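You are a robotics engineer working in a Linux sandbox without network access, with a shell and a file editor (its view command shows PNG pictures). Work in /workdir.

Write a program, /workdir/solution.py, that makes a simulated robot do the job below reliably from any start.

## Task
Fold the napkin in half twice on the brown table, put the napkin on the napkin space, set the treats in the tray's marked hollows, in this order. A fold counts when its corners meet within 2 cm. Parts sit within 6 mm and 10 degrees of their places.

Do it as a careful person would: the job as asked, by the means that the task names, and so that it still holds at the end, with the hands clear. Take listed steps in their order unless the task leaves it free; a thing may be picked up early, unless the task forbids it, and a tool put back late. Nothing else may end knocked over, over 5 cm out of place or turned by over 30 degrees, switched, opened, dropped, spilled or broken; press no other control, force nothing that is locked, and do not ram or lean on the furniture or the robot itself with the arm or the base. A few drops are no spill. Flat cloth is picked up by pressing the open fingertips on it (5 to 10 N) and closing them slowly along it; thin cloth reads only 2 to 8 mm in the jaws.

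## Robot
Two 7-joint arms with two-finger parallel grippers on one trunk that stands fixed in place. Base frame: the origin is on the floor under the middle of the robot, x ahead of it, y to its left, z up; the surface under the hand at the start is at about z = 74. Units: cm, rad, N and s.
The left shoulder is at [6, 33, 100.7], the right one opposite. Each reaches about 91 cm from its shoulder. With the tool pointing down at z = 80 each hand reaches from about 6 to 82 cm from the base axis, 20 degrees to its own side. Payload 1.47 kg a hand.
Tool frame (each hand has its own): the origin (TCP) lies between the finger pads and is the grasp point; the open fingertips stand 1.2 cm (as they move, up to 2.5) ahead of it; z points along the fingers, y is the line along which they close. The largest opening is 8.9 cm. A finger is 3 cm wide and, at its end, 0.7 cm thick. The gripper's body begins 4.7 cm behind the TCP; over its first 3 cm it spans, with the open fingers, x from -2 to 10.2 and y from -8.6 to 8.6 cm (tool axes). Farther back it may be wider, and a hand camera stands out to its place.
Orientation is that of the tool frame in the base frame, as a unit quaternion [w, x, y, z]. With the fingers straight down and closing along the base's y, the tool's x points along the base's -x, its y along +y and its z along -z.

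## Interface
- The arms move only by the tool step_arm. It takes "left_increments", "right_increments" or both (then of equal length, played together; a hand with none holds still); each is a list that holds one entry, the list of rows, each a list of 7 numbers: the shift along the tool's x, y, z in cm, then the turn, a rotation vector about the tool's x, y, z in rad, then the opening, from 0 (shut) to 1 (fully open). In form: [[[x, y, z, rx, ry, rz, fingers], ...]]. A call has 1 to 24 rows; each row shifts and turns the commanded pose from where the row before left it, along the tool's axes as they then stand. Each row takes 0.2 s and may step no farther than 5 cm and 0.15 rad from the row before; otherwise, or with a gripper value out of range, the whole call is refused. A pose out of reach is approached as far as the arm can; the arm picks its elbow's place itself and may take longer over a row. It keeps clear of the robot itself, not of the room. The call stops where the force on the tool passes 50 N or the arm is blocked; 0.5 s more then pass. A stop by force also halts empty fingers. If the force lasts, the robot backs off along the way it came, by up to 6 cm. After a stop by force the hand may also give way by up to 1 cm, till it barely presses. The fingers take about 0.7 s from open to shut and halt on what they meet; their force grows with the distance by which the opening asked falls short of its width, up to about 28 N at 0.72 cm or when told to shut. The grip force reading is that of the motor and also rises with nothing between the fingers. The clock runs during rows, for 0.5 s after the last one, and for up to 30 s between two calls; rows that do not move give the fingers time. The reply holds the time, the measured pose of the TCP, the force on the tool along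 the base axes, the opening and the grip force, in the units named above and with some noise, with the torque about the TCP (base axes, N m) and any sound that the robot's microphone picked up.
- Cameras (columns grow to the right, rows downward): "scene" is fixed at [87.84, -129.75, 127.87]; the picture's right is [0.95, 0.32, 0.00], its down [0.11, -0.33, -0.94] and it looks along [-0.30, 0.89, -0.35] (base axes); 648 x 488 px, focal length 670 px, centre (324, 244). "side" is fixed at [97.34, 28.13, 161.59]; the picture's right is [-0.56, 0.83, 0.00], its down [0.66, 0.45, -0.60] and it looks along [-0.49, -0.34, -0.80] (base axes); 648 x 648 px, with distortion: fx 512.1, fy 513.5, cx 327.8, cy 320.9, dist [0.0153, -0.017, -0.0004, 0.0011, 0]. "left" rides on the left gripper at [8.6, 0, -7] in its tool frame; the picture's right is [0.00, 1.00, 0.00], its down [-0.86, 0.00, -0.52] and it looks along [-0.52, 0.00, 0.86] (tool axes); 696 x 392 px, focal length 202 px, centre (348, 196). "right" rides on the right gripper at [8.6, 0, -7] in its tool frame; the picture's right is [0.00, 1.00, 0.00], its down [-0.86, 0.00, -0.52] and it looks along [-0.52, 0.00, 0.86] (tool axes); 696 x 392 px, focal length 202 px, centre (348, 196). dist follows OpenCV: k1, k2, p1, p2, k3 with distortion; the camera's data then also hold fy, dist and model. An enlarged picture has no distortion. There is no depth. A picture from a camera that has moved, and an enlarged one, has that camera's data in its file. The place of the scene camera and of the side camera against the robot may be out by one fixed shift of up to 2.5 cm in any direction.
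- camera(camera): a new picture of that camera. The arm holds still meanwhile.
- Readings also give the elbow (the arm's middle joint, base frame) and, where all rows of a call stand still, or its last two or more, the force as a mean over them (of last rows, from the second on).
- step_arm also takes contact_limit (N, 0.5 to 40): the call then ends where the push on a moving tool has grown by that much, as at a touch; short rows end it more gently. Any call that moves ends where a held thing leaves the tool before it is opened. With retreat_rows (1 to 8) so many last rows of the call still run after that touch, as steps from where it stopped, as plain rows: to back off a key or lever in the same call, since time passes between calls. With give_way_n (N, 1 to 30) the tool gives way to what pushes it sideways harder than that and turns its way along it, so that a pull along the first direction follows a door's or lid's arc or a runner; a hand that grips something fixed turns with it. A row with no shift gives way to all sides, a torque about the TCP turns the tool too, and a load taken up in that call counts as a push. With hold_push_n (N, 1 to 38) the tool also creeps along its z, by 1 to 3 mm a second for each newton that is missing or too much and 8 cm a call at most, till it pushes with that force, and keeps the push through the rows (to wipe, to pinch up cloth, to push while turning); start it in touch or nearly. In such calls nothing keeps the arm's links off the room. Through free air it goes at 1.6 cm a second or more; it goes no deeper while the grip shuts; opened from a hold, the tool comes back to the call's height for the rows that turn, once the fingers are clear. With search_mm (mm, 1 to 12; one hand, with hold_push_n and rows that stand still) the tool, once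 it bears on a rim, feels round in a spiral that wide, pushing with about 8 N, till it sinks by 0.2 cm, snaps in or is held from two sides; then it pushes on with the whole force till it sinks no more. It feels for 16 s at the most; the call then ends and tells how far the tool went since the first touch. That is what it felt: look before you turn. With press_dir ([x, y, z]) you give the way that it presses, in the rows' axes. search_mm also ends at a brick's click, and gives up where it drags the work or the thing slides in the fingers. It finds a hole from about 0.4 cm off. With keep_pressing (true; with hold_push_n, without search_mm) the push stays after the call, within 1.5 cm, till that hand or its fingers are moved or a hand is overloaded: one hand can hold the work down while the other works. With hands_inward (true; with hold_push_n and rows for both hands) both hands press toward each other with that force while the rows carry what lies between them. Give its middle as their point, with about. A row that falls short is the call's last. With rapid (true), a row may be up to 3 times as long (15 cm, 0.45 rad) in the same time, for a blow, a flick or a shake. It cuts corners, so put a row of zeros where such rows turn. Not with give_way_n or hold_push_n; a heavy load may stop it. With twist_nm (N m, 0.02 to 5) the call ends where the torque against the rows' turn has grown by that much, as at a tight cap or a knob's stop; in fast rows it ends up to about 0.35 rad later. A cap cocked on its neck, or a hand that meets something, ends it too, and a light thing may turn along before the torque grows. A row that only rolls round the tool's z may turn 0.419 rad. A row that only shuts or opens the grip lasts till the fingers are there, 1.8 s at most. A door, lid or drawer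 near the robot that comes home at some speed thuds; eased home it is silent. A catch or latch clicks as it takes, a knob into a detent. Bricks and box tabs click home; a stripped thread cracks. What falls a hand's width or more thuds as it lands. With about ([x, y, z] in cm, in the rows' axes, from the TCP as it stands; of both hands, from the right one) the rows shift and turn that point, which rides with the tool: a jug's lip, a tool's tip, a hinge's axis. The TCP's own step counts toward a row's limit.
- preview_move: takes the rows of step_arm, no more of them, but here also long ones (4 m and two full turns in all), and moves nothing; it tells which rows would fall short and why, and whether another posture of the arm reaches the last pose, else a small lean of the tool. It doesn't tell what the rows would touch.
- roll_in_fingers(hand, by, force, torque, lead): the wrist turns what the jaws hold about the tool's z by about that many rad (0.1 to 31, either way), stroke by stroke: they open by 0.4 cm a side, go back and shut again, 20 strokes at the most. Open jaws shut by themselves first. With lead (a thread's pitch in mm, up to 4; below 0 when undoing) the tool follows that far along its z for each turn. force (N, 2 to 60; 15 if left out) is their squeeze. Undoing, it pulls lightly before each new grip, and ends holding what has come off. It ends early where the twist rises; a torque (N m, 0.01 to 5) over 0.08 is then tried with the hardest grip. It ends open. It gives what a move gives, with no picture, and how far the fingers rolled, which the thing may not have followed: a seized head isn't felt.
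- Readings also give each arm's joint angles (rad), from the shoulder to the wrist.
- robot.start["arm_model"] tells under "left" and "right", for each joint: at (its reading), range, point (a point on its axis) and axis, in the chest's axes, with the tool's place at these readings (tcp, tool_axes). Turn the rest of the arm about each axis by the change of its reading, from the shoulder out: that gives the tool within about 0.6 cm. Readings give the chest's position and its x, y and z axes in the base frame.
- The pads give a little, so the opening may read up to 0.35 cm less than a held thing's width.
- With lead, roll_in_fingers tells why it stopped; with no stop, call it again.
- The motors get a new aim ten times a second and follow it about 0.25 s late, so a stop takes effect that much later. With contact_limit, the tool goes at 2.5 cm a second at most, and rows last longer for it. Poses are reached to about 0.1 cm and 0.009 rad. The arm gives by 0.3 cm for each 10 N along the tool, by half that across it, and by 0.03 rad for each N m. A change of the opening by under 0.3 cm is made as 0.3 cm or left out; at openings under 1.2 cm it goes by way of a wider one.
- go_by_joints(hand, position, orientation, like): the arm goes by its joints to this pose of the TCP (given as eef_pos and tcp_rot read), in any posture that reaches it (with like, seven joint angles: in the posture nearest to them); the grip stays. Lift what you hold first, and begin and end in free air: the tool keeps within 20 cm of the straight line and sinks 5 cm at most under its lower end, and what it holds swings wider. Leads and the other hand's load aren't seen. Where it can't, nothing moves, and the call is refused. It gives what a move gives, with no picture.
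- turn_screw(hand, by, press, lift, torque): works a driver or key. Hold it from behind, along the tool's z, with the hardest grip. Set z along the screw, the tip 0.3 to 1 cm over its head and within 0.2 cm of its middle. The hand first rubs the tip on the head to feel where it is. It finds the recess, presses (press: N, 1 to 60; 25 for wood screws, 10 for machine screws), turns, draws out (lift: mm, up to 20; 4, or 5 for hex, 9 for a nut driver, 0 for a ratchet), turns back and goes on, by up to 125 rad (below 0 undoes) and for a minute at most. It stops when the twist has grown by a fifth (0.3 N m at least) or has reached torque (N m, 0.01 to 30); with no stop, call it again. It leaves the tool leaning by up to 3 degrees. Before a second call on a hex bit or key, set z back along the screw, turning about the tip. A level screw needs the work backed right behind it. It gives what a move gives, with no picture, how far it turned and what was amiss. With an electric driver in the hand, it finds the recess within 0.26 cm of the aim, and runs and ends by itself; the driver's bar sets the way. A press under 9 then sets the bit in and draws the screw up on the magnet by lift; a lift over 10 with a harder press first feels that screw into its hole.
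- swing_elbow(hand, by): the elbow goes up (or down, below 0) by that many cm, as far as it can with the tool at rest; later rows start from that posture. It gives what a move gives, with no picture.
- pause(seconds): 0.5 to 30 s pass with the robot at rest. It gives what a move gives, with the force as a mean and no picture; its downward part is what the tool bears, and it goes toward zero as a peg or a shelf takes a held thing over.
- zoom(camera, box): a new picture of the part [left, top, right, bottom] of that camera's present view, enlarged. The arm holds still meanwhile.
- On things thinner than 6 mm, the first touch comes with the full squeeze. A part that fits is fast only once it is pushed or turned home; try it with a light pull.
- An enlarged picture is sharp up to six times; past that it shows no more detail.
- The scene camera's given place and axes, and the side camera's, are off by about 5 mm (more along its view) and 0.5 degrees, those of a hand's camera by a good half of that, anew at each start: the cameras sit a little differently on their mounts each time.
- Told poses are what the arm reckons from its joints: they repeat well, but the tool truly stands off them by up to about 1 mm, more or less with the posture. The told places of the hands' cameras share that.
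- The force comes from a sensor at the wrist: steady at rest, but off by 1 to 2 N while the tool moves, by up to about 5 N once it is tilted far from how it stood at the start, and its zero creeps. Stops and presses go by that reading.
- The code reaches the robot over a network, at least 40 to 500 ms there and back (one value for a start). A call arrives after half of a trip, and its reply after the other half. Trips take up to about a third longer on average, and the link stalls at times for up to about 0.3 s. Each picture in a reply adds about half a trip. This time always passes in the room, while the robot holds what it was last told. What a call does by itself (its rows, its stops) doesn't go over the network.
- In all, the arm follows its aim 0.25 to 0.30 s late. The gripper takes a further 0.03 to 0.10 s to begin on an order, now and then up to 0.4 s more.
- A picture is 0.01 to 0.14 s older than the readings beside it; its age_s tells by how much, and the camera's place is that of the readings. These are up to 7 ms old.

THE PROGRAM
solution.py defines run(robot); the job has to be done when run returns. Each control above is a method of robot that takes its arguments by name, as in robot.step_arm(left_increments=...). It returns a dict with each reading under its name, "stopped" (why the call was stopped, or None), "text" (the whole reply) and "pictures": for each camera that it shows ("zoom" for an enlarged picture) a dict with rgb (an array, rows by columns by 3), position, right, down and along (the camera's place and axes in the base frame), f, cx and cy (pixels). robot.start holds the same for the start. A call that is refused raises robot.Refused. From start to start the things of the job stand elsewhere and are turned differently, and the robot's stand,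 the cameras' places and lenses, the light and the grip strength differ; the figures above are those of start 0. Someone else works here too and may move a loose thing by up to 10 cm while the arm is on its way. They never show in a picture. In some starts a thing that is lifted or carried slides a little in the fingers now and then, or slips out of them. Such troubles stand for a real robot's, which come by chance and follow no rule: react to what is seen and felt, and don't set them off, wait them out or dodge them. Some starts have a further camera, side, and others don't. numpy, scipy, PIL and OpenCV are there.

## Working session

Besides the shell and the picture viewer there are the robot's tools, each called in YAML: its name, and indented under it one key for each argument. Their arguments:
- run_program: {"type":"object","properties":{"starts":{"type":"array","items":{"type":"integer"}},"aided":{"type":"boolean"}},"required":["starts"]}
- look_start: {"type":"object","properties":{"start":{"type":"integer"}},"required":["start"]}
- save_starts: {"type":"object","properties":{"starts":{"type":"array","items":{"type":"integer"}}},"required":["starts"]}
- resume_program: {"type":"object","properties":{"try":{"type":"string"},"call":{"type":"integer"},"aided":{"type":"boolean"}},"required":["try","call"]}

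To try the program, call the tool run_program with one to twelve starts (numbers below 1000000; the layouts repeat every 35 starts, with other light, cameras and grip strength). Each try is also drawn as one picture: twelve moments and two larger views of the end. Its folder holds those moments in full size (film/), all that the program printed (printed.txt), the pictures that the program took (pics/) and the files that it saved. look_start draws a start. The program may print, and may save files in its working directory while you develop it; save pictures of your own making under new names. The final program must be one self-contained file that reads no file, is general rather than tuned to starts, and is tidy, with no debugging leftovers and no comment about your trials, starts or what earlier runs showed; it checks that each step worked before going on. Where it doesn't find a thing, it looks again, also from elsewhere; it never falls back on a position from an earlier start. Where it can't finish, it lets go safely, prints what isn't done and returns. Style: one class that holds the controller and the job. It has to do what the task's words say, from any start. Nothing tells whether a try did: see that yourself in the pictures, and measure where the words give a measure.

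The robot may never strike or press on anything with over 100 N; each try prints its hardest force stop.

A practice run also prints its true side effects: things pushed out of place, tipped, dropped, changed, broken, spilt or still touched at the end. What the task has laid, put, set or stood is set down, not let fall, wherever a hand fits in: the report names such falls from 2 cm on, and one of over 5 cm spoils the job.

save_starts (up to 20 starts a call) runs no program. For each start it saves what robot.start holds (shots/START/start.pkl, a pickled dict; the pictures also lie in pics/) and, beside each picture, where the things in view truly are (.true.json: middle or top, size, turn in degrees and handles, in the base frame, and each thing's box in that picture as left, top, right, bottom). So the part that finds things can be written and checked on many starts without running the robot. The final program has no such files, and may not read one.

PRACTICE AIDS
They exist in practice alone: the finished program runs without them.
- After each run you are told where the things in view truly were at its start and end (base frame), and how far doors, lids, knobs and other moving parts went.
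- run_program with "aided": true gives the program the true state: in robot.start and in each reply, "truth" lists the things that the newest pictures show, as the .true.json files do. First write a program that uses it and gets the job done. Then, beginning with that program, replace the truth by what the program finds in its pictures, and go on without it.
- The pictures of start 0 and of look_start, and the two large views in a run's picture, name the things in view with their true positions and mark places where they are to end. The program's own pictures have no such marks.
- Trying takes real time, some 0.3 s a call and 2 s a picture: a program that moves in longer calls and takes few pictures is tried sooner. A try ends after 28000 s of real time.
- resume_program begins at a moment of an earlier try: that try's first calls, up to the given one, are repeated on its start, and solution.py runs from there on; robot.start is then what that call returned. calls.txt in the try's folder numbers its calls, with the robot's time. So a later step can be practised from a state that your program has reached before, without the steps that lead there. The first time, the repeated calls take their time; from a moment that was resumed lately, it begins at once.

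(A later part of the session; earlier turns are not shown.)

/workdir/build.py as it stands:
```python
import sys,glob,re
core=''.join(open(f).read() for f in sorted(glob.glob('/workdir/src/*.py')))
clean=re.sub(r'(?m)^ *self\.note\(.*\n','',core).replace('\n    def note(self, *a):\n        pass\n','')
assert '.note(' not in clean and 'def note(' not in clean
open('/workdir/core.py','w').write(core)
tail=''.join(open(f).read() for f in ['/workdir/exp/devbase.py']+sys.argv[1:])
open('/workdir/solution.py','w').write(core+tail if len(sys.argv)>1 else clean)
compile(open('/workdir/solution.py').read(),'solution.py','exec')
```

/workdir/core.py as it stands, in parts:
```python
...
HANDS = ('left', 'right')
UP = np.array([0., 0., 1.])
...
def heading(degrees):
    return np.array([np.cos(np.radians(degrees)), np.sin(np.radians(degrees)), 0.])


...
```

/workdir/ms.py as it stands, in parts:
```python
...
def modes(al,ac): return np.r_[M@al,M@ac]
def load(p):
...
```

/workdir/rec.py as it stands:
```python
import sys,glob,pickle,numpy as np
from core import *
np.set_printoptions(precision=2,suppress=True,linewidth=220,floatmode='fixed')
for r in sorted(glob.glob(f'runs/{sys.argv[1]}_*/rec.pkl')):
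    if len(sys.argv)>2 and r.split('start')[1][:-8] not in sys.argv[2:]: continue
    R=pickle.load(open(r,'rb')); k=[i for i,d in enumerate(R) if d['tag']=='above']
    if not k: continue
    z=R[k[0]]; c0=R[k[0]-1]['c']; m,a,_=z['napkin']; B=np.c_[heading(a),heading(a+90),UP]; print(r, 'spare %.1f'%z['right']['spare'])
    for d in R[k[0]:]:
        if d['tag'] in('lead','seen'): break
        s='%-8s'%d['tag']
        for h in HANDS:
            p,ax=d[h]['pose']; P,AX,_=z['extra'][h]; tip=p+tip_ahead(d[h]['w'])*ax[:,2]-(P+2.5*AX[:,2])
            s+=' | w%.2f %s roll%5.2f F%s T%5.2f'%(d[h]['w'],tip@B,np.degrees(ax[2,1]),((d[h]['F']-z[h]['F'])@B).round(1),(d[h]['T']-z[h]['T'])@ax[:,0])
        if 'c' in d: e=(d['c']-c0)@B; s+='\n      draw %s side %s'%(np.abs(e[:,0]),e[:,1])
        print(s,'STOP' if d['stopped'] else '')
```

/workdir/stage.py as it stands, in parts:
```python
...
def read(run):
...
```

run_program:
  starts: [5075,5114,5150,5187,5248,5284,5289,5320,5362,5395,5459,5493]
  aided: true

```text
start 5075: the program ran to its end; ended at 134 s after 51 calls; force stops 0; side effects: none; picture: runs/073_start5075/film.png
truly, at the start (base frame, cm): napkin middle [50.6, 17.4, 74.2], its own corners [[34.8, 33.3, 74.0], [34.2, 2.1, 74.0], [66.2, 1.2, 74.1], [66.8, 33.1, 74.0]], 100% lying open; brown table top [66.0, -5.0, 74.0], turned -90.0 degrees; napkin space top [47.1, -22.0, 74.8], turned -94.0 degrees; wooden treat tray middle [46.5, -31.1, 74.9], turned -94.0 degrees; small milk bottle middle [65.8, -58.3, 79.2], turned 145.0 degrees; mince pie middle [78.4, -30.0, 75.4], turned -69.0 degrees; small orange middle [68.8, -30.2, 76.2], turned 134.0 degrees; small apple middle [78.0, -13.7, 76.4], turned -91.0 degrees; carrot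 middle [64.8, -11.9, 75.1], turned 25.0 degrees
truly, at the end (base frame, cm): napkin middle [50.2, 9.9, 74.4], its own corners [[59.3, 5.6, 74.0], [59.0, 5.3, 74.1], [59.6, 5.9, 74.0], [59.0, 5.6, 74.1]], 22% lying open; brown table top [66.0, -5.0, 74.0], turned -90.0 degrees; napkin space top [47.1, -22.0, 74.8], turned -94.0 degrees; wooden treat tray middle [46.5, -31.1, 74.9], turned -94.0 degrees; small milk bottle middle [65.8, -58.3, 79.2], turned 145.0 degrees; mince pie middle [78.4, -30.0, 75.4], turned -69.0 degrees; small orange middle [68.8, -30.2, 76.2], turned 134.0 degrees; small apple middle [78.0, -13.7, 76.4], turned -91.0 degrees; carrot middle [64.8, -11.9, 75.1], turned 25.0 degrees
strip 0.2 square 0.9 real 543

start 5114: the program ran to its end; ended at 162 s after 53 calls; force stops 0; side effects: none; picture: runs/073_start5114/film.png
truly, at the start (base frame, cm): napkin middle [47.6, 19.6, 74.2], its own corners [[37.3, 39.5, 74.0], [27.4, 10.0, 74.0], [57.5, -0.6, 74.1], [67.8, 29.7, 74.0]], 100% lying open; brown table top [61.0, -5.0, 74.0], turned -90.0 degrees; napkin space top [41.6, -18.1, 74.8], turned -90.0 degrees; wooden treat tray middle [41.6, -27.2, 74.9], turned -90.0 degrees; small milk bottle middle [67.2, -25.6, 79.2], turned 177.0 degrees; mince pie middle [73.5, -44.5, 75.4], turned 123.0 degrees; small orange middle [60.3, -48.5, 76.2], turned 57.0 degrees; small apple middle [58.7, -37.7, 76.4], turned -168.0 degrees; carrot middle [69.2, -11.0, 75.1], turned 17.0 degrees; white greeting card middle [87.0, -51.0, 79.3], turned -106.0 degrees
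truly, at the end (base frame, cm): napkin middle [49.0, 8.7, 74.5], its own corners [[57.1, 3.9, 74.1], [54.8, 2.2, 74.2], [58.3, 4.2, 74.0], [58.0, 5.3, 74.1]], 20% lying open; brown table top [61.0, -5.0, 74.0], turned -90.0 degrees; napkin space top [41.6, -18.1, 74.8], turned -90.0 degrees; wooden treat tray middle [41.6, -27.2, 74.9], turned -90.0 degrees; small milk bottle middle [67.2, -25.6, 79.2], turned 177.0 degrees; mince pie middle [73.5, -44.5, 75.4], turned 123.0 degrees; small orange middle [60.3, -48.5, 76.2], turned 57.0 degrees; small apple middle [58.7, -37.7, 76.4], turned -168.0 degrees; carrot middle [69.2, -11.0, 75.1], turned 17.0 degrees; blue greeting card middle [87.0, 7.0, 79.3], turned -81.0 degrees
strip 0.2 square 4.5 real 717

start 5150: the program ran to its end; ended at 143 s after 51 calls; force stops 0; side effects: none; picture: runs/073_start5150/film.png
truly, at the start (base frame, cm): napkin middle [58.3, 21.1, 74.2], its own corners [[47.5, 40.7, 74.0], [38.4, 11.0, 74.0], [68.8, 1.2, 74.1], [78.2, 31.7, 74.0]], 100% lying open; brown table top [71.0, -5.0, 74.0], turned -90.0 degrees; napkin space top [52.2, -12.9, 74.8], turned -90.0 degrees; wooden treat tray middle [52.3, -22.0, 74.9], turned -90.0 degrees; small milk bottle middle [65.3, -48.9, 79.2], turned -101.0 degrees; mince pie middle [85.8, -33.3, 75.4], turned -131.0 degrees; small orange middle [77.8, -24.0, 76.2], turned -39.0 degrees; small apple middle [67.6, -60.7, 76.4], turned 44.0 degrees; carrot middle [68.9, -15.4, 75.1], turned -10.0 degrees
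truly, at the end (base frame, cm): napkin middle [50.9, 11.1, 74.4], its own corners [[59.8, 6.7, 74.1], [60.1, 6.6, 74.1], [60.6, 6.7, 74.0], [59.4, 6.6, 74.2]], 21% lying open; brown table top [71.0, -5.0, 74.0], turned -90.0 degrees; napkin space top [52.2, -12.9, 74.8], turned -90.0 degrees; wooden treat tray middle [52.3, -22.0, 74.9], turned -90.0 degrees; small milk bottle middle [65.3, -48.9, 79.2], turned -101.0 degrees; mince pie middle [85.8, -33.3, 75.4], turned -131.0 degrees; small orange middle [77.8, -24.0, 76.2], turned -39.0 degrees; small apple middle [67.6, -60.7, 76.4], turned 44.0 degrees; carrot middle [68.9, -15.4, 75.1], turned -10.0 degrees
strip 0.2 square 1.2 real 643

start 5187: the program ran to its end; ended at 142 s after 53 calls; force stops 0; side effects: none; picture: runs/073_start5187/film.png
truly, at the start (base frame, cm): napkin middle [56.4, 20.9, 74.2], its own corners [[35.8, 29.6, 74.0], [47.0, 0.6, 74.0], [77.0, 11.8, 74.1], [65.4, 41.6, 74.0]], 100% lying open; brown table top [66.0, -5.0, 74.0], turned -90.0 degrees; napkin space top [44.4, -21.4, 74.8], turned -87.0 degrees; wooden treat tray middle [44.8, -30.5, 74.9], turned -87.0 degrees; small milk bottle middle [65.6, -55.0, 79.2], turned 137.0 degrees; mince pie middle [64.4, -28.0, 75.4], turned -146.0 degrees; small orange middle [66.1, -45.3, 76.2], turned 88.0 degrees; small apple middle [81.1, -13.1, 76.4], turned 45.0 degrees; carrot middle [69.7, -16.3, 75.1], turned -17.0 degrees
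truly, at the end (base frame, cm): napkin middle [48.5, 8.8, 74.3], its own corners [[56.5, 5.2, 74.0], [55.8, 2.4, 74.1], [56.8, 2.2, 74.0], [56.3, 5.6, 74.9]], 19% lying open; brown table top [66.0, -5.0, 74.0], turned -90.0 degrees; napkin space top [44.4, -21.4, 74.8], turned -87.0 degrees; wooden treat tray middle [44.8, -30.5, 74.9], turned -87.0 degrees; small milk bottle middle [65.6, -55.0, 79.2], turned 137.0 degrees; mince pie middle [64.4, -28.0, 75.4], turned -146.0 degrees; small orange middle [66.1, -45.3, 76.2], turned 88.0 degrees; small apple middle [81.1, -13.1, 76.4], turned 45.0 degrees; carrot middle [69.7, -16.3, 75.1], turned -17.0 degrees
strip 0.3 square 3.6 real 639

start 5248: the program ran to its end; ended at 155 s after 51 calls; force stops 0; side effects: none; picture: runs/073_start5248/film.png
truly, at the start (base frame, cm): napkin middle [40.2, 9.9, 74.2], its own corners [[23.2, 24.5, 74.0], [25.1, -6.6, 74.0], [57.0, -5.1, 74.1], [55.1, 26.8, 74.0]], 100% lying open; brown table top [56.0, -5.0, 74.0], turned -90.0 degrees; napkin space top [36.5, -25.0, 74.8], turned -90.0 degrees; wooden treat tray middle [36.4, -34.1, 74.9], turned -90.0 degrees; small milk bottle middle [60.2, -40.3, 79.2], turned -14.0 degrees; mince pie middle [66.6, -31.0, 75.4], turned 65.0 degrees; small orange middle [62.1, -51.7, 76.2], turned -74.0 degrees; small apple middle [55.8, -22.8, 76.4], turned 85.0 degrees; carrot middle [60.6, -9.1, 75.1], turned -14.0 degrees; blue greeting card middle [82.0, 7.0, 79.3], turned -81.0 degrees
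truly, at the end (base frame, cm): napkin middle [50.3, 9.8, 74.4], its own corners [[59.6, 5.7, 74.0], [58.4, 4.1, 74.1], [58.7, 4.1, 74.0], [59.3, 5.9, 74.1]], 22% lying open; brown table top [56.0, -5.0, 74.0], turned -90.0 degrees; napkin space top [36.5, -25.0, 74.8], turned -90.0 degrees; wooden treat tray middle [36.4, -34.1, 74.9], turned -90.0 degrees; small milk bottle middle [60.2, -40.3, 79.2], turned -14.0 degrees; mince pie middle [66.6, -31.0, 75.4], turned 65.0 degrees; small orange middle [62.1, -51.7, 76.2], turned -74.0 degrees; small apple middle [55.8, -22.8, 76.4], turned 85.0 degrees; carrot middle [60.6, -9.1, 75.1], turned -14.0 degrees; blue greeting card middle [82.0, 7.0, 79.3], turned -81.0 degrees; green greeting card middle [82.0, 23.0, 79.3], turned -96.0 degrees
strip 0.4 square 2.0 real 686

start 5284: the program ran to its end; ended at 155 s after 53 calls; force stops 0; side effects: none; picture: runs/073_start5284/film.png
truly, at the start (base frame, cm): napkin middle [51.3, 14.0, 74.2], its own corners [[33.3, 27.2, 74.0], [37.5, -3.6, 74.0], [69.2, 0.3, 74.1], [64.9, 32.0, 74.0]], 100% lying open; brown table top [61.0, -10.0, 74.0], turned -90.0 degrees; napkin space top [41.1, -32.7, 74.8], turned -93.0 degrees; wooden treat tray middle [40.6, -41.9, 74.9], turned -93.0 degrees; small milk bottle middle [66.5, -55.1, 79.2], turned -174.0 degrees; mince pie middle [76.2, -25.4, 75.4], turned 138.0 degrees; small orange middle [58.7, -46.0, 76.2], turned -75.0 degrees; small apple middle [62.9, -26.7, 76.4], turned 93.0 degrees; carrot middle [68.2, -10.8, 75.1], turned 21.0 degrees
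truly, at the end (base frame, cm): napkin middle [49.5, 8.5, 74.3], its own corners [[57.2, 3.1, 74.1], [56.8, 2.4, 74.1], [58.5, 3.4, 74.0], [57.9, 4.4, 74.1]], 19% lying open; brown table top [61.0, -10.0, 74.0], turned -90.0 degrees; napkin space top [41.1, -32.7, 74.8], turned -93.0 degrees; wooden treat tray middle [40.6, -41.9, 74.9], turned -93.0 degrees; small milk bottle middle [66.5, -55.1, 79.2], turned -174.0 degrees; mince pie middle [76.2, -25.4, 75.4], turned 138.0 degrees; small orange middle [58.7, -46.0, 76.2], turned -75.0 degrees; small apple middle [62.9, -26.7, 76.4], turned 93.0 degrees; carrot middle [68.2, -10.8, 75.1], turned 21.0 degrees; blue greeting card middle [87.0, 2.0, 79.3], turned -81.0 degrees
strip 0.3 square 2.3 real 674

start 5289: the program ran to its end; ended at 144 s after 50 calls; force stops 0; side effects: none; picture: runs/073_start5289/film.png
truly, at the start (base frame, cm): napkin middle [47.6, 19.6, 74.2], its own corners [[37.4, 39.5, 74.0], [27.4, 10.0, 74.0], [57.5, -0.6, 74.1], [67.8, 29.7, 74.0]], 100% lying open; brown table top [61.0, -5.0, 74.0], turned -90.0 degrees; napkin space top [41.6, -18.1, 74.8], turned -90.0 degrees; wooden treat tray middle [41.6, -27.2, 74.9], turned -90.0 degrees; small milk bottle middle [67.2, -25.6, 79.2], turned 177.0 degrees; mince pie middle [73.5, -44.6, 75.4], turned 123.0 degrees; small orange middle [60.3, -48.5, 76.2], turned 57.0 degrees; small apple middle [58.7, -37.7, 76.4], turned -168.0 degrees; carrot middle [69.2, -11.1, 75.1], turned 17.0 degrees
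truly, at the end (base frame, cm): napkin middle [50.4, 9.5, 74.4], its own corners [[59.4, 4.8, 74.4], [59.2, 4.8, 74.3], [59.3, 4.5, 74.3], [59.2, 5.4, 74.5]], 22% lying open; brown table top [61.0, -5.0, 74.0], turned -90.0 degrees; napkin space top [41.6, -18.1, 74.8], turned -90.0 degrees; wooden treat tray middle [41.6, -27.2, 74.9], turned -90.0 degrees; small milk bottle middle [67.2, -25.6, 79.2], turned 177.0 degrees; mince pie middle [73.5, -44.6, 75.4], turned 123.0 degrees; small orange middle [60.3, -48.5, 76.2], turned 57.0 degrees; small apple middle [58.7, -37.7, 76.4], turned -168.0 degrees; carrot middle [69.2, -11.1, 75.1], turned 17.0 degrees; blue greeting card middle [87.0, 7.0, 79.3], turned -81.0 degrees
strip 0.3 square 0.9 real 663

start 5320: the program ran to its end; ended at 147 s after 54 calls; force stops 0; side effects: none; picture: runs/073_start5320/film.png
truly, at the start (base frame, cm): napkin middle [50.6, 17.4, 74.2], its own corners [[34.8, 33.2, 74.0], [34.2, 2.1, 74.0], [66.2, 1.1, 74.1], [66.8, 33.1, 74.0]], 100% lying open; brown table top [66.0, -5.0, 74.0], turned -90.0 degrees; napkin space top [47.1, -22.0, 74.8], turned -94.0 degrees; wooden treat tray middle [46.5, -31.1, 74.9], turned -94.0 degrees; small milk bottle middle [65.7, -58.3, 79.2], turned 145.0 degrees; mince pie middle [78.3, -30.0, 75.4], turned -69.0 degrees; small orange middle [68.8, -30.3, 76.2], turned 134.0 degrees; small apple middle [78.0, -13.7, 76.4], turned -91.0 degrees; carrot middle [64.8, -11.9, 75.1], turned 25.0 degrees
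truly, at the end (base frame, cm): napkin middle [49.4, 8.2, 74.7], its own corners [[58.7, 4.9, 74.0], [54.1, 0.6, 74.2], [55.1, 0.1, 74.0], [58.9, 5.0, 74.0]], 21% lying open; brown table top [66.0, -5.0, 74.0], turned -90.0 degrees; napkin space top [47.1, -22.0, 74.8], turned -94.0 degrees; wooden treat tray middle [46.5, -31.1, 74.9], turned -94.0 degrees; small milk bottle middle [65.7, -58.3, 79.2], turned 145.0 degrees; mince pie middle [78.3, -30.0, 75.4], turned -69.0 degrees; small orange middle [68.8, -30.3, 76.2], turned 134.0 degrees; small apple middle [78.0, -13.7, 76.4], turned -91.0 degrees; carrot middle [64.8, -11.9, 75.1], turned 25.0 degrees
strip 0.5 square 6.5 real 648

start 5362: the program ran to its end; ended at 156 s after 52 calls; force stops 0; side effects: none; picture: runs/073_start5362/film.png
truly, at the start (base frame, cm): napkin middle [56.4, 20.9, 74.2], its own corners [[35.8, 29.6, 74.0], [47.0, 0.6, 74.0], [77.0, 11.8, 74.1], [65.4, 41.6, 74.0]], 100% lying open; brown table top [66.0, -5.0, 74.0], turned -90.0 degrees; napkin space top [44.4, -21.4, 74.8], turned -87.0 degrees; wooden treat tray middle [44.8, -30.5, 74.9], turned -87.0 degrees; small milk bottle middle [65.6, -55.0, 79.2], turned 137.0 degrees; mince pie middle [64.4, -28.0, 75.4], turned -146.0 degrees; small orange middle [66.1, -45.3, 76.2], turned 88.0 degrees; small apple middle [81.1, -13.1, 76.4], turned 45.0 degrees; carrot middle [69.7, -16.3, 75.1], turned -17.0 degrees
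truly, at the end (base frame, cm): napkin middle [50.3, 9.5, 74.4], its own corners [[59.4, 4.6, 74.1], [58.4, 4.8, 74.1], [59.2, 5.0, 74.0], [59.1, 4.5, 74.2]], 22% lying open; brown table top [66.0, -5.0, 74.0], turned -90.0 degrees; napkin space top [44.4, -21.4, 74.8], turned -87.0 degrees; wooden treat tray middle [44.8, -30.5, 74.9], turned -87.0 degrees; small milk bottle middle [65.6, -55.0, 79.2], turned 137.0 degrees; mince pie middle [64.4, -28.0, 75.4], turned -146.0 degrees; small orange middle [66.1, -45.3, 76.2], turned 88.0 degrees; small apple middle [81.1, -13.1, 76.4], turned 45.0 degrees; carrot middle [69.7, -16.3, 75.1], turned -17.0 degrees
strip 0.4 square 1.0 real 666

start 5395: the program ran to its end; ended at 142 s after 54 calls; force stops 0; side effects: none; picture: runs/073_start5395/film.png
truly, at the start (base frame, cm): napkin middle [58.3, 21.1, 74.2], its own corners [[47.5, 40.7, 74.0], [38.4, 11.0, 74.0], [68.8, 1.2, 74.1], [78.2, 31.7, 74.0]], 100% lying open; brown table top [71.0, -5.0, 74.0], turned -90.0 degrees; napkin space top [52.2, -12.8, 74.8], turned -90.0 degrees; wooden treat tray middle [52.3, -22.0, 74.9], turned -90.0 degrees; small milk bottle middle [65.3, -48.9, 79.2], turned -101.0 degrees; mince pie middle [85.8, -33.3, 75.4], turned -131.0 degrees; small orange middle [77.8, -23.9, 76.2], turned -39.0 degrees; small apple middle [67.7, -60.7, 76.4], turned 44.0 degrees; carrot middle [68.9, -15.4, 75.1], turned -10.0 degrees
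truly, at the end (base frame, cm): napkin middle [49.0, 9.5, 74.4], its own corners [[56.4, 3.8, 74.1], [56.7, 4.4, 74.1], [58.2, 4.4, 74.0], [55.5, 4.6, 74.2]], 19% lying open; brown table top [71.0, -5.0, 74.0], turned -90.0 degrees; napkin space top [52.2, -12.8, 74.8], turned -90.0 degrees; wooden treat tray middle [52.3, -22.0, 74.9], turned -90.0 degrees; small milk bottle middle [65.3, -48.9, 79.2], turned -101.0 degrees; mince pie middle [85.8, -33.3, 75.4], turned -131.0 degrees; small orange middle [77.8, -23.9, 76.2], turned -39.0 degrees; small apple middle [67.7, -60.7, 76.4], turned 44.0 degrees; carrot middle [68.9, -15.4, 75.1], turned -10.0 degrees
strip 0.5 square 2.7 real 669

start 5459: the program ran to its end; ended at 122 s after 51 calls; force stops 0; side effects: none; picture: runs/073_start5459/film.png
truly, at the start (base frame, cm): napkin middle [51.3, 14.0, 74.2], its own corners [[33.3, 27.2, 74.0], [37.5, -3.6, 74.0], [69.2, 0.3, 74.1], [64.9, 32.0, 74.0]], 100% lying open; brown table top [61.0, -10.0, 74.0], turned -90.0 degrees; napkin space top [41.1, -32.7, 74.8], turned -93.0 degrees; wooden treat tray middle [40.6, -41.9, 74.9], turned -93.0 degrees; small milk bottle middle [66.5, -55.1, 79.2], turned -174.0 degrees; mince pie middle [76.2, -25.4, 75.4], turned 138.0 degrees; small orange middle [58.7, -46.0, 76.2], turned -75.0 degrees; small apple middle [62.9, -26.7, 76.4], turned 93.0 degrees; carrot middle [68.2, -10.8, 75.1], turned 21.0 degrees
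truly, at the end (base frame, cm): napkin middle [50.3, 9.7, 74.4], its own corners [[59.2, 5.4, 74.1], [59.0, 5.2, 74.1], [59.1, 5.0, 74.0], [58.8, 5.3, 74.9]], 21% lying open; brown table top [61.0, -10.0, 74.0], turned -90.0 degrees; napkin space top [41.1, -32.7, 74.8], turned -93.0 degrees; wooden treat tray middle [40.6, -41.9, 74.9], turned -93.0 degrees; small milk bottle middle [66.5, -55.1, 79.2], turned -174.0 degrees; mince pie middle [76.2, -25.4, 75.4], turned 138.0 degrees; small orange middle [58.7, -46.0, 76.2], turned -75.0 degrees; small apple middle [62.9, -26.7, 76.4], turned 93.0 degrees; carrot middle [68.2, -10.8, 75.1], turned 21.0 degrees; blue greeting card middle [87.0, 2.0, 79.3], turned -81.0 degrees
strip 0.4 square 1.0 real 506

start 5493: the program ran to its end; ended at 159 s after 53 calls; force stops 0; side effects: none; picture: runs/073_start5493/film.png
truly, at the start (base frame, cm): napkin middle [40.2, 9.9, 74.2], its own corners [[23.2, 24.5, 74.0], [25.1, -6.6, 74.0], [57.0, -5.1, 74.1], [55.1, 26.8, 74.0]], 100% lying open; brown table top [56.0, -5.0, 74.0], turned -90.0 degrees; napkin space top [36.5, -25.0, 74.8], turned -90.0 degrees; wooden treat tray middle [36.4, -34.1, 74.9], turned -90.0 degrees; small milk bottle middle [60.2, -40.3, 79.2], turned -14.0 degrees; mince pie middle [66.6, -31.0, 75.4], turned 65.0 degrees; small orange middle [62.1, -51.7, 76.2], turned -74.0 degrees; small apple middle [55.8, -22.8, 76.4], turned 85.0 degrees; carrot middle [60.6, -9.1, 75.1], turned -14.0 degrees; blue greeting card middle [82.0, 7.0, 79.3], turned -81.0 degrees
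truly, at the end (base frame, cm): napkin middle [49.2, 8.5, 74.4], its own corners [[56.4, 2.6, 74.0], [56.1, 2.1, 74.0], [58.3, 3.4, 74.0], [56.3, 3.0, 74.1]], 21% lying open; brown table top [56.0, -5.0, 74.0], turned -90.0 degrees; napkin space top [36.5, -25.0, 74.8], turned -90.0 degrees; wooden treat tray middle [36.4, -34.1, 74.9], turned -90.0 degrees; small milk bottle middle [60.2, -40.3, 79.2], turned -14.0 degrees; mince pie middle [66.6, -31.0, 75.4], turned 65.0 degrees; small orange middle [62.1, -51.7, 76.2], turned -74.0 degrees; small apple middle [55.8, -22.8, 76.4], turned 85.0 degrees; carrot middle [60.6, -9.1, 75.1], turned -14.0 degrees; blue greeting card middle [82.0, 7.0, 79.3], turned -81.0 degrees; green greeting card middle [82.0, 23.0, 79.3], turned -96.0 degrees
strip 0.2 square 2.6 real 716
```

```bash
cd /workdir && cat > rp.py <<'E'
import sys,glob,re,numpy as np
from ms import modes
R={}
for r in sorted(glob.glob(f'runs/{sys.argv[1]}*')):
    t=open(r+'/log.txt').read(); d={}; var=re.findall(r' VAR (.*)',t)[0]
    for tag,g,al,ac,z,top,w in re.findall(r'OFF (\S+) gap ([\d.]+) along \[(.*?)\] across \[(.*?)\] z \[(.*?)\] top (\S+) w (.*)',t):
        al,ac,z=(np.array(x.split(),float) for x in(al,ac,z))
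        if tag!='free': al=-np.abs(al)
        d[tag]=modes(al,ac),al.mean(),float(top),w,z.max()
    sh=[(0,0)]+[tuple(map(float,x)) for x in re.findall(r'SHIFT (\S+) (\S+)',t)]
    print(r[-4:],var)
    if var[0]=='8':
      for i in range(4):
        if i: print('     o',d['o%d'%i][0],'%.1f top %.1f'%d['o%d'%i][1:3])
        print('  p%d'%i,'  ',d['p%d'%i][0],'%.1f top %.1f %s z%.1f'%d['p%d'%i][1:],sh[i])
      print('  free ',d['free'][0])
    else: print('  p0   ',d['p0'][0])
    for i in 1,2,3:
        a,b=d['p%d'%(i-1)][0],d['p%d'%i][0]
        R.setdefault(var,[]).append(np.r_[a[0],a[3],sh[i],b[0],b[3]])
for v,X in R.items():
    X=np.array(X); A=np.c_[np.ones(len(X)),X[:,:4]]
    for k in 4,5:
        b=np.linalg.lstsq(A,X[:,k],rcond=None)[0]; print(v,'al ac'.split()[k-4],'const,al,ac,dl,dr',b,'res %.2f'%(X[:,k]-A@b).std(),'sd %.2f'%X[:,k].std())
E
python rp.py 073
```

```text
5075 4.00
  p0    [ 1.01 -0.22  0.06 -1.19 -0.03  0.12]
5114 8.00
  p0    [ 0.67  0.03  0.23 -0.88  0.10 -0.03] -12.1 top 77.5 0.24 0.19 z0.1 (0, 0)
     o [-0.04  0.22  1.01 -0.47  0.35  0.45] -14.4 top 75.7
  p1    [-0.09  0.73  1.01 -1.13  0.60  0.44] -10.6 top 77.5 0.24 0.19 z0.1 (0.45, -0.45)
     o [-2.21  1.11  2.06 -1.27  0.79  0.48] -12.1 top 76.9
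  p2    [-2.71  1.40  4.65 -1.69  1.01  0.93] -8.6 top 77.6 0.19 0.24 z0.1 (0.45, 0.45)
     o [-2.73  1.77  3.67 -0.90  1.20  0.71] -11.2 top 77.0
  p3    [-0.79  2.25  4.90 -0.76  1.35  1.13] -8.0 top 77.5 0.19 0.24 z0.0 (-0.45, -0.45)
  free  [-1.43  1.34  3.98 -0.95  0.99  0.64]
5150 4.00
  p0    [ 0.85 -0.41  0.03 -0.94  0.02 -0.10]
5187 8.00
  p0    [ 1.07 -0.34  0.00 -1.06  0.24  0.00] -11.9 top 77.5 0.23 0.23 z0.4 (0, 0)
     o [ 0.86  0.00  0.19 -1.72  0.53  0.07] -14.0 top 75.5
  p1    [ 0.65 -0.13 -0.02 -2.24  0.48 -0.22] -10.4 top 77.0 0.23 0.23 z0.6 (0.0, 0.45)
     o [-0.30  0.67  0.81 -2.81  1.13  0.12] -12.7 top 75.6
  p2    [ 0.25  0.80  0.98 -3.42  1.19 -0.04] -8.8 top 77.0 0.26 0.23 z0.1 (-0.45, 0.0)
     o [-0.36  1.12  1.30 -2.47  1.17 -0.02] -11.8 top 75.7
  p3    [-1.93  0.50  1.28 -4.01  0.98 -0.24] -7.5 top 77.3 0.23 0.23 z0.2 (0.45, 0.0)
  free  [-1.19 -0.04  0.86 -2.86  0.44 -0.54]
5248 4.00
  p0    [ 1.41 -0.50  0.12 -0.58 -0.25  0.26]
5284 8.00
  p0    [ 1.18  0.07  0.06 -0.43  0.19  0.13] -12.1 top 77.3 0.21 0.23 z0.1 (0, 0)
     o [ 0.50  0.34  0.53 -1.03  0.63  0.30] -14.1 top 75.7
  p1    [ 1.54  0.55  0.34 -0.78  0.65  0.23] -10.7 top 77.2 0.21 0.27 z0.1 (0.45, -0.45)
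     o [ 0.65  0.82  0.69 -0.48  1.09  0.46] -13.3 top 76.1
  p2    [ 0.93  0.97  0.84 -0.60  0.93  0.30] -9.7 top 77.2 0.27 0.23 z0.8 (0.45, -0.45)
     o [ 0.05  1.04  1.49 -0.51  1.11  0.86] -12.2 top 76.3
  p3    [-0.04  1.13  2.60 -0.42  0.76  0.73] -8.6 top 77.1 0.23 0.23 z0.1 (-0.45, 0.45)
  free  [-0.20  1.11  1.94 -0.83  0.97  0.35]
5289 4.00
  p0    [ 0.91 -0.02  0.06 -0.25  0.22  0.13]
5320 8.00
  p0    [ 1.04  0.00  0.03 -0.54 -0.31  0.22] -12.1 top 77.2 0.25 0.19 z0.6 (0, 0)
     o [ 0.03  0.13  0.16 -0.06 -0.25  0.16] -14.6 top 75.6
  p1    [ 0.06  0.00  0.50 -0.85  0.00  0.06] -10.6 top 77.4 0.25 0.25 z0.5 (0.0, 0.0)
     o [-1.69  0.25  1.52 -0.71  0.13  0.51] -13.2 top 76.4
  p2    [-2.30  0.28  1.46 -2.78  0.22  0.06] -9.0 top 77.6 0.25 0.25 z0.4 (0.0, -0.45)
     o [-2.98  0.35  1.70 -1.85  0.41  0.26] -12.0 top 76.5
  p3    [-3.49  0.29  1.49 -2.01  0.22 -0.34] -7.9 top 77.2 0.25 0.28 z1.0 (-0.45, 0.45)
  free  [-5.55  0.22  0.76 -2.81  0.03 -0.82]
5362 4.00
  p0    [ 0.47 -0.26 -0.14 -0.41 -0.11 -0.17]
5395 8.00
  p0    [ 1.08 -0.31 -0.12 -0.27 -0.33  0.06] -12.3 top 77.2 0.24 0.21 z0.1 (0, 0)
     o [ 1.24 -0.62  0.22 -0.39 -0.34 -0.04] -14.1 top 76.0
  p1    [ 2.84 -0.27 -0.37 -0.09 -0.23 -0.52] -10.8 top 77.0 0.32 0.21 z0.2 (-0.45, -0.45)
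     o [ 3.50 -0.56  0.21  1.03 -0.14 -0.35] -12.9 top 75.8
  p2    [ 2.85 -0.59 -0.15  0.19 -0.24 -0.56] -9.3 top 77.4 0.28 0.28 z0.1 (0.45, -0.45)
     o [ 0.86 -0.20  1.42  0.47  0.06 -0.21] -10.9 top 76.4
  p3    [ 1.16 -0.32  1.16 -0.66 -0.01 -0.39] -7.9 top 77.5 0.24 0.24 z0.1 (0.45, 0.0)
  free  [ 1.36 -0.48  1.30 -0.33  1.10 -0.53]
5459 4.00
  p0    [ 1.32 -0.28  0.06  0.20  0.10  0.13]
5493 8.00
  p0    [ 0.86 -0.25  0.06 -0.22 -0.13  0.12] -12.1 top 77.4 0.45 0.29 z0.0 (0, 0)
     o [ 0.92 -0.09  0.41  0.12  0.35  0.35] -14.0 top 76.1
  p1    [ 0.26 -0.22  0.82 -0.15  0.29  0.38] -10.5 top 77.6 0.32 0.24 z0.1 (0.45, 0.45)
     o [-0.92  0.00  1.01  0.12  0.31  0.44] -13.3 top 75.8
  p2    [ 1.13  0.16  1.52 -0.40  0.47  0.50] -9.4 top 77.6 0.29 0.29 z0.1 (0.0, -0.45)
     o [ 0.31  0.72  1.61  0.00  0.60  0.54] -11.5 top 76.1
  p3    [-0.07  0.42  2.97 -1.12  0.60  0.57] -7.4 top 77.7 0.29 0.24 z0.0 (0.45, -0.45)
  free  [ 0.73  0.14  2.52 -0.33  0.38  0.44]
4.00 al const,al,ac,dl,dr [ 0.59  0.34  0.31 -1.45 -0.95] res 0.32 sd 0.71
4.00 ac const,al,ac,dl,dr [ 0.10 -0.13  0.58 -0.45  0.31] res 0.37 sd 0.50
8.00 al const,al,ac,dl,dr [-0.06  0.86  0.46 -1.64 -1.41] res 0.86 sd 1.70
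8.00 ac const,al,ac,dl,dr [ 0.04 -0.25  1.19 -0.09 -0.01] res 0.63 sd 1.15
```

```bash
cd /workdir && sed -i "s/if var\[0\]=='8':/if var[0]=='4':/" rp.py && python rp.py 073 | grep -v "^5.* 8.00" | head -80; python mont.py 2>&1 | tail -2; cat mont.py | head -20
```

```text
5075 4.00
  p0    [ 1.01 -0.22  0.06 -1.19 -0.03  0.12] -12.1 top 77.5 0.25 0.25 z0.1 (0, 0)
     o [ 0.37 -0.12  1.06 -0.59 -0.07  0.60] -13.4 top 77.0
  p1    [ 0.40 -0.35  1.31 -0.92 -0.09  0.78] -11.3 top 77.5 0.25 0.25 z1.1 (0.0, 0.0)
     o [ 0.35 -0.23  1.22 -0.12 -0.02  0.75] -13.0 top 77.1
  p2    [-0.23 -0.29  1.13 -0.47  0.11  0.72] -11.1 top 77.4 0.25 0.20 z0.1 (0.45, 0.0)
     o [-0.35 -0.19  1.31 -0.10  0.06  0.79] -12.8 top 77.0
  p3    [ 0.34 -0.06  1.15 -0.61  0.13  0.63] -10.9 top 77.3 0.25 0.25 z0.9 (0.0, -0.45)
  free  [ 0.15 -0.28  0.77 -0.05  0.11  0.35]
  p0    [ 0.67  0.03  0.23 -0.88  0.10 -0.03]
5150 4.00
  p0    [ 0.85 -0.41  0.03 -0.94  0.02 -0.10] -11.9 top 77.5 0.36 0.23 z0.1 (0, 0)
     o [ 0.97 -0.25  0.28 -0.33 -0.14  0.09] -13.6 top 76.9
  p1    [ 0.87 -0.44  0.41 -0.40 -0.08  0.01] -11.7 top 77.4 0.23 0.23 z0.1 (-0.45, 0.45)
     o [ 0.65 -0.41  0.74  0.30  0.02  0.32] -13.3 top 76.9
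  p2    [-0.09 -0.42  0.50 -0.17  0.02  0.05] -11.5 top 77.2 0.23 0.23 z0.1 (0.45, 0.45)
     o [-0.07 -0.39  0.89  0.31  0.12  0.16] -12.7 top 76.8
  p3    [ 1.75 -0.29  0.77  0.54  0.09  0.23] -10.9 top 77.2 0.27 0.23 z0.1 (-0.45, 0.0)
  free  [ 0.59 -0.38  0.51 -0.27  0.13 -0.07]
  p0    [ 1.07 -0.34  0.00 -1.06  0.24  0.00]
5248 4.00
  p0    [ 1.41 -0.50  0.12 -0.58 -0.25  0.26] -12.1 top 77.4 0.32 0.28 z0.1 (0, 0)
     o [ 1.18 -0.38  0.38 -0.13 -0.19  0.44] -13.4 top 76.9
  p1    [ 1.22 -0.69  0.57 -0.39 -0.19  0.51] -11.2 top 77.3 0.28 0.28 z0.3 (-0.45, 0.0)
     o [ 1.02 -0.35  0.85  0.25 -0.10  0.60] -12.7 top 76.8
  p2    [-0.12 -0.53  0.88  0.10 -0.03  0.51] -10.7 top 76.9 0.28 0.20 z0.1 (0.45, 0.45)
     o [-0.17 -0.38  1.07  0.84  0.12  0.57] -12.1 top 76.6
  p3    [ 0.51 -0.25  0.66  0.38  0.19  0.22] -10.1 top 77.2 0.24 0.24 z0.1 (-0.45, 0.45)
  free  [-1.44 -0.21  0.28 -1.27  0.29 -0.10]
  p0    [ 1.18  0.07  0.06 -0.43  0.19  0.13]
5289 4.00
  p0    [ 0.91 -0.02  0.06 -0.25  0.22  0.13] -12.1 top 77.5 0.31 0.29 z0.1 (0, 0)
     o [ 1.10  0.06  0.41  0.69  0.19  0.35] -13.6 top 77.1
  p1    [ 0.23  0.04  0.41  0.35  0.42  0.35] -11.5 top 77.3 0.29 0.24 z0.1 (0.45, 0.45)
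     o [ 0.17  0.13  0.60  0.59  0.38  0.42] -13.3 top 76.9
  p2    [ 1.64 -0.09  0.63  0.74  0.35  0.32] -11.3 top 77.3 0.19 0.31 z0.1 (-0.45, 0.0)
     o [ 1.36  0.16  0.82  1.03  0.47  0.38] -13.0 top 76.8
  p3    [ 0.57  0.01  0.76  0.55  0.31  0.26] -10.8 top 77.4 0.24 0.19 z0.4 (0.0, 0.45)
  free  [-0.32  0.13 -0.07 -0.41  0.60 -0.18]
  p0    [ 1.04  0.00  0.03 -0.54 -0.31  0.22]
5362 4.00
  p0    [ 0.47 -0.26 -0.14 -0.41 -0.11 -0.17] -11.7 top 77.4 0.32 0.21 z0.5 (0, 0)
     o [ 0.17 -0.27  0.13  0.00 -0.11 -0.05] -13.5 top 77.0
  p1    [ 0.36 -0.49  0.13  0.19 -0.12 -0.06] -11.4 top 77.3 0.27 0.21 z1.0 (0.0, 0.45)
     o [-0.29 -0.36  0.13  0.19 -0.07 -0.06] -12.9 top 76.9
  p2    [-0.72 -0.41  0.17 -0.42  0.06 -0.15] -11.0 top 77.1 0.27 0.23 z0.2 (0.45, 0.45)
     o [-0.97 -0.19  0.80  0.12  0.07 -0.10] -12.2 top 76.7
  p3    [-0.56 -0.10  0.90 -0.31  0.26 -0.06] -10.3 top 77.2 0.23 0.21 z0.3 (0.45, 0.0)
  free  [-0.37 -0.38  0.81  0.46  0.14 -0.09]
  p0    [ 1.08 -0.31 -0.12 -0.27 -0.33  0.06]
5459 4.00
  p0    [ 1.32 -0.28  0.06  0.20  0.10  0.13] -12.2 top 77.4 0.23 0.20 z0.1 (0, 0)
     o [ 0.95 -0.28  0.44  0.67  0.10  0.26] -13.5 top 76.9
  p1    [ 0.82 -0.29  0.57  0.11  0.10  0.20] -11.4 top 77.2 0.20 0.20 z1.0 (0.45, 0.0)
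     o [ 0.87 -0.25  0.53  0.49  0.20  0.29] -13.2 top 76.9
  p2    [ 1.26 -0.31  0.70  0.04  0.01  0.15] -11.0 top 77.3 0.23 0.20 z0.9 (0.0, 0.0)
     o [ 0.76 -0.32  0.76 -0.10  0.00  0.27] -12.1 top 77.1
  p3    [-0.42 -0.41  0.72 -1.10  0.04  0.05] -10.3 top 77.2 0.23 0.20 z0.7 (0.45, 0.45)
  free  [-0.04 -0.41  0.02 -0.25  0.05 -0.22]
  p0    [ 0.86 -0.25  0.06 -0.22 -0.13  0.12]
4.00 al const,al,ac,dl,dr [ 0.59  0.34  0.31 -1.45 -0.95] res 0.32 sd 0.71
4.00 ac const,al,ac,dl,dr [ 0.10 -0.13  0.58 -0.45  0.31] res 0.37 sd 0.50
8.00 al const,al,ac,dl,dr [-0.06  0.86  0.46 -1.64 -1.41] res 0.86 sd 1.70
8.00 ac const,al,ac,dl,dr [ 0.04 -0.25  1.19 -0.09 -0.01] res 0.63 sd 1.15
        ~~~~~~~~^^^
IndexError: list index out of range
import sys,glob,cv2,numpy as np,re
pre=sys.argv[1]; sel=list(map(int,sys.argv[2].split(','))); sc=float(sys.argv[3]) if len(sys.argv)>3 else 1; per=int(sys.argv[4]) if len(sys.argv)>4 else 1
rows=[]
for r in sorted(glob.glob(f'runs/{pre}_start*'),key=lambda x:int(x.split('start')[1])):
    if len(sys.argv)>5 and r.split('start')[1] not in sys.argv[5].split(','): continue
    im=cv2.imread(r+'/sheet.png')
    if im is None: continue
    cells=[im[y:y+300,x:x+400] for y in range(0,im.shape[0],300) for x in range(0,1600,400)]
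    cells=[c for c in cells if c.any()]
    row=np.hstack([cells[i] if -len(cells)<=i<len(cells) else cells[0]*0 for i in sel]); cv2.putText(row,r.split('start')[1],(4,290),0,.9,(0,255,255),2); rows.append(row)
rows+=[rows[0]*0]*(-len(rows)%per)
M=np.vstack([np.hstack(rows[i:i+per]) for i in range(0,len(rows),per)])
cv2.imwrite('v/m.png',cv2.resize(M,None,fx=sc,fy=sc,interpolation=cv2.INTER_AREA))
```

```bash
cd /workdir && python build.py >/dev/null; python rec.py 055 2>&1 | cut -c1-200 | head -36; cat > roll.py <<'E'
import sys,glob,pickle,re,numpy as np
from core import *
from ms import modes
X=[]
for r in sorted(glob.glob('runs/05[5789]_*/rec.pkl')):
    R=pickle.load(open(r,'rb')); k=[i for i,d in enumerate(R) if d['tag']=='above']
    if not k: continue
    z=R[k[0]]; m,a,_=z['napkin']; cl=[d for d in R[k[0]:] if d['tag']=='closing' and 'c' in d]
    t=open(r[:-7]+'log.txt').read(); s=re.findall(r'CLOTH square gap ([\d.]+) along \[(.*?)\] across \[(.*?)\]',t)
    if not s or not cl: continue
    md=modes(*(np.array(x.split(),float) for x in s[0][1:]))
    f=lambda d,h:np.degrees(np.arcsin(d[h]['pose'][1][2,1]*np.sign(d[h]['pose'][1][:,1]@heading(a))))
    d=cl[-1]
    X.append([f(z,'left'),f(z,'right'),f(d,'left'),f(d,'right')]+[(d[h]['F']-z[h]['F'])@heading(a) for h in HANDS]+[(d[h]['F']-z[h]['F'])[2] for h in HANDS]+[(d[h]['T']-z[h]['T'])@heading(a+90) for h in HANDS]+[(d[h]['pose'][0]+2.5*d[h]['pose'][1][:,2]-z['extra'][h][0]-2.5*z['extra'][h][1][:,2])@heading(a) for h in HANDS]+list(md))
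X=np.array(X); print(len(X))
for i,n in enumerate('rollL rollR rollL2 rollR2 FaL FaR FzL FzR TL TR dL dR'.split()): print('%-6s %.2f sd %.2f'%(n,X[:,i].mean(),X[:,i].std()),' '.join('%5.2f'%np.corrcoef(X[:,i],X[:,k])[0,1] for k in range(12,18)))
E
python roll.py
```

```text
runs/055_start1401/rec.pkl spare 8.0
above    | w8.85 [-0.11 -0.17  0.83] roll 0.28 F[0.00 0.00 0.00] T 0.00 | w8.85 [-0.01  0.18  0.83] roll 0.02 F[0.00 0.00 0.00] T 0.00 
pressed  | w8.91 [-0.19  0.11  0.06] roll 0.29 F[ 1.60 -1.00  6.90] T 0.11 | w8.88 [-0.10 -0.07  0.06] roll-0.06 F[1.00 1.60 6.10] T-0.13 
closing  | w4.35 [-0.26  0.23  0.06] roll 0.34 F[0.80 1.10 7.50] T 0.19 | w4.44 [-0.11 -0.38  0.05] roll-0.13 F[0.90 0.20 8.10] T-0.14
      draw [2.14 2.27 2.29 2.12] side [-0.02 -0.16 -0.26 -0.12] 
closing  | w0.24 [-0.32  0.14  0.06] roll 0.46 F[0.30 0.10 6.70] T-0.04 | w0.21 [-0.18 -0.27  0.00] roll-0.47 F[0.00 0.70 6.40] T-0.03
      draw [4.28 4.69 4.77 4.14] side [-0.03  0.01  0.13 -0.21] 
runs/055_start1428/rec.pkl spare 14.3
above    | w8.88 [-0.02 -0.14  0.94] roll-0.18 F[0.00 0.00 0.00] T 0.00 | w8.88 [0.06 0.28 0.83] roll-0.06 F[0.00 0.00 0.00] T 0.00 
pressed  | w8.92 [-0.08  0.20  0.10] roll-0.02 F[ 0.70 -1.00  7.10] T 0.02 | w8.92 [-0.10  0.04  0.10] roll 0.04 F[1.40 1.50 7.20] T-0.18 
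closing  | w4.44 [-0.15  0.40  0.08] roll 0.32 F[ 0.90 -0.00  8.90] T 0.16 | w4.44 [-0.11 -0.13  0.07] roll-0.27 F[ 1.80 -0.40  8.20] T-0.24
      draw [2.15 2.38 2.41 2.15] side [ 0.05 -0.08 -0.17  0.05] 
closing  | w0.56 [-0.15  0.28  0.06] roll 0.45 F[-0.00 -0.10  6.90] T 0.03 | w0.24 [-0.10 -0.08  0.04] roll-0.64 F[ 0.20 -0.20  6.70] T-0.04
      draw [4.54 4.68 4.68 4.60] side [0.45 0.03 0.03 0.32] 
runs/055_start1457/rec.pkl spare 3.0
above    | w8.87 [ 0.03 -0.09  0.81] roll 0.02 F[0.00 0.00 0.00] T 0.00 | w8.84 [-0.04  0.13  0.86] roll-0.08 F[0.00 0.00 0.00] T 0.00 
pressed  | w8.91 [-0.09  0.05  0.06] roll 0.31 F[ 1.30 -1.60  8.00] T-0.00 | w8.91 [-0.16 -0.07  0.09] roll-0.08 F[0.80 1.50 5.90] T-0.19 
levelled | w8.91 [-0.11  0.05  0.06] roll 0.22 F[ 1.80 -1.10  8.30] T 0.06 | w8.91 [-0.23 -0.08  0.06] roll 0.27 F[0.30 1.30 6.60] T 0.00 
levelled | w8.91 [-0.15  0.07  0.07] roll-0.00 F[ 1.00 -0.50  7.80] T-0.06 | w8.91 [-0.23 -0.08  0.06] roll 0.27 F[0.40 1.40 6.60] T 0.01 
closing  | w4.32 [-0.21  0.19  0.08] roll 0.40 F[-0.10  0.80  8.40] T-0.05 | w4.32 [-0.25 -0.25  0.07] roll 0.06 F[0.60 0.50 7.40] T-0.01
      draw [2.16 2.55 2.47 2.11] side [ 0.18 -0.08 -0.13  0.10] 
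closing  | w0.24 [-0.21  0.16  0.03] roll 0.16 F[-0.90  0.80  6.80] T-0.02 | w0.20 [-0.26 -0.26  0.05] roll 0.03 F[0.20 0.40 7.10] T-0.03
      draw [4.67 4.75 4.96 4.48] side [ 0.40 -0.13  0.11  0.05] 
runs/055_start1459/rec.pkl spare 1.0
above    | w8.88 [ 0.05 -0.23  0.86] roll-0.04 F[0.00 0.00 0.00] T 0.00 | w8.88 [0.00 0.24 0.82] roll-0.06 F[0.00 0.00 0.00] T 0.00 
pressed  | w8.92 [-0.07  0.05  0.02] roll-0.11 F[ 1.10 -1.30  7.30] T 0.15 | w8.92 [-0.12 -0.19  0.12] roll-0.22 F[1.00 1.50 6.60] T-0.18 
levelled | w8.92 [-0.13  0.03  0.00] roll-0.54 F[ 0.10 -0.90  6.40] T-0.02 | w8.92 [-0.17 -0.24  0.12] roll 0.20 F[0.40 2.10 7.50] T-0.01 
levelled | w8.92 [-0.12  0.04  0.00] roll-0.36 F[ 0.90 -1.00  7.10] T 0.07 | w8.92 [-0.17 -0.24  0.12] roll 0.20 F[0.40 1.90 7.30] T-0.01 
closing  | w4.48 [-0.12  0.12  0.02] roll-0.29 F[ 0.30 -0.20  8.10] T 0.01 | w4.44 [-0.14 -0.49  0.10] roll 0.20 F[-0.20 -0.90  7.90] T-0.01
      draw [2.08 2.50 2.35 2.14] side [-0.12 -0.15 -0.31 -0.25] 
closing  | w0.18 [-0.10  0.14 -0.02] roll-0.53 F[-0.10 -0.30  6.20] T 0.05 | w0.18 [-0.11 -0.45  0.11] roll 0.22 F[1.50 0.30 8.50] T-0.03
      draw [4.55 4.75 4.56 4.51] side [-0.07 -0.18 -0.25 -0.48] 
40
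rollL  0.08 sd 0.12  0.23 -0.01 -0.28  0.30  0.00 -0.19
rollR  -0.02 sd 0.13 -0.19 -0.11  0.02 -0.26  0.17 -0.03
rollL2 -0.27 sd 0.23  0.27 -0.08  0.09  0.27 -0.06 -0.02
rollR2 -0.38 sd 0.25 -0.03 -0.12 -0.03  0.06  0.02 -0.07
FaL    0.16 sd 0.81 -0.00 -0.10  0.22  0.19  0.15  0.19
FaR    0.38 sd 0.77  0.18  0.12 -0.22  0.34  0.09 -0.19
FzL    6.88 sd 0.78  0.21 -0.24  0.11  0.11  0.12  0.30
FzR    7.14 sd 0.72  0.19 -0.07 -0.17  0.35  0.02 -0.21
TL     -0.00 sd 0.06 -0.16  0.34 -0.05 -0.31 -0.11 -0.24
TR     -0.02 sd 0.04 -0.24  0.33 -0.12 -0.37  0.07 -0.19
dL     -0.16 sd 0.13 -0.08 -0.31  0.42  0.35  0.16  0.51
dR     -0.22 sd 0.07  0.04  0.23 -0.24 -0.10 -0.09 -0.53
```

```bash
cd /workdir && cat > roll2.py <<'E'
import sys,glob,pickle,re,numpy as np
from core import *
from ms import modes
for r in sorted(glob.glob('runs/055_*/rec.pkl')):
    R=pickle.load(open(r,'rb')); k=[i for i,d in enumerate(R) if d['tag']=='above']
    if not k: continue
    z=R[k[0]]; c0=R[k[0]-1]['c']; m,a,_=z['napkin']; B=np.c_[heading(a),heading(a+90),UP]
    cl=[d for d in R[k[0]:] if d['tag']=='closing' and 'c' in d]; pr=[d for d in R[k[0]:] if d['tag'] in('pressed','levelled')][-1]
    t=open(r[:-7]+'log.txt').read(); s=re.findall(r'CLOTH square gap ([\d.]+) along \[(.*?)\] across \[(.*?)\]',t)
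    md=modes(*(np.array(x.split(),float) for x in s[0][1:])) if s else None
    T=lambda d:np.array([(d[h]['T']-z[h]['T'])@heading(a+90) for h in HANDS])
    out=[]
    for d in cl[0],cl[-1]:
        e=(d['c']-c0)@B; out+=[modes(-np.abs(e[:,0]),e[:,1])[[0,3]]]
    print(r[14:18],pr['tag'][:3],'T',T(pr),T(cl[0]),'half',out[0],'end',out[1],'sq',md[[0,3]] if s else 0,s[0][0] if s else 0)
E
python roll2.py
```

```text
1401 pre T [-0.12 -0.13] [-0.20 -0.14] half [ 0.16  0.14] end [ 0.52 -0.20] sq [-0.80 -0.90] 1.48
1428 pre T [-0.03 -0.18] [-0.16 -0.25] half [ 0.24  0.18] end [ 0.11  0.35] sq [ 0.70  0.85] 2.12
1457 lev T [ 0.05  0.01] [ 0.05 -0.01] half [ 0.38  0.24] end [ 0.28  0.23] sq [ 0.60  0.65] 1.58
1459 lev T [-0.08 -0.01] [-0.01 -0.02] half [ 0.31  0.04] end [ 0.13 -0.07] sq [ 0.90  0.20] 1.34
```

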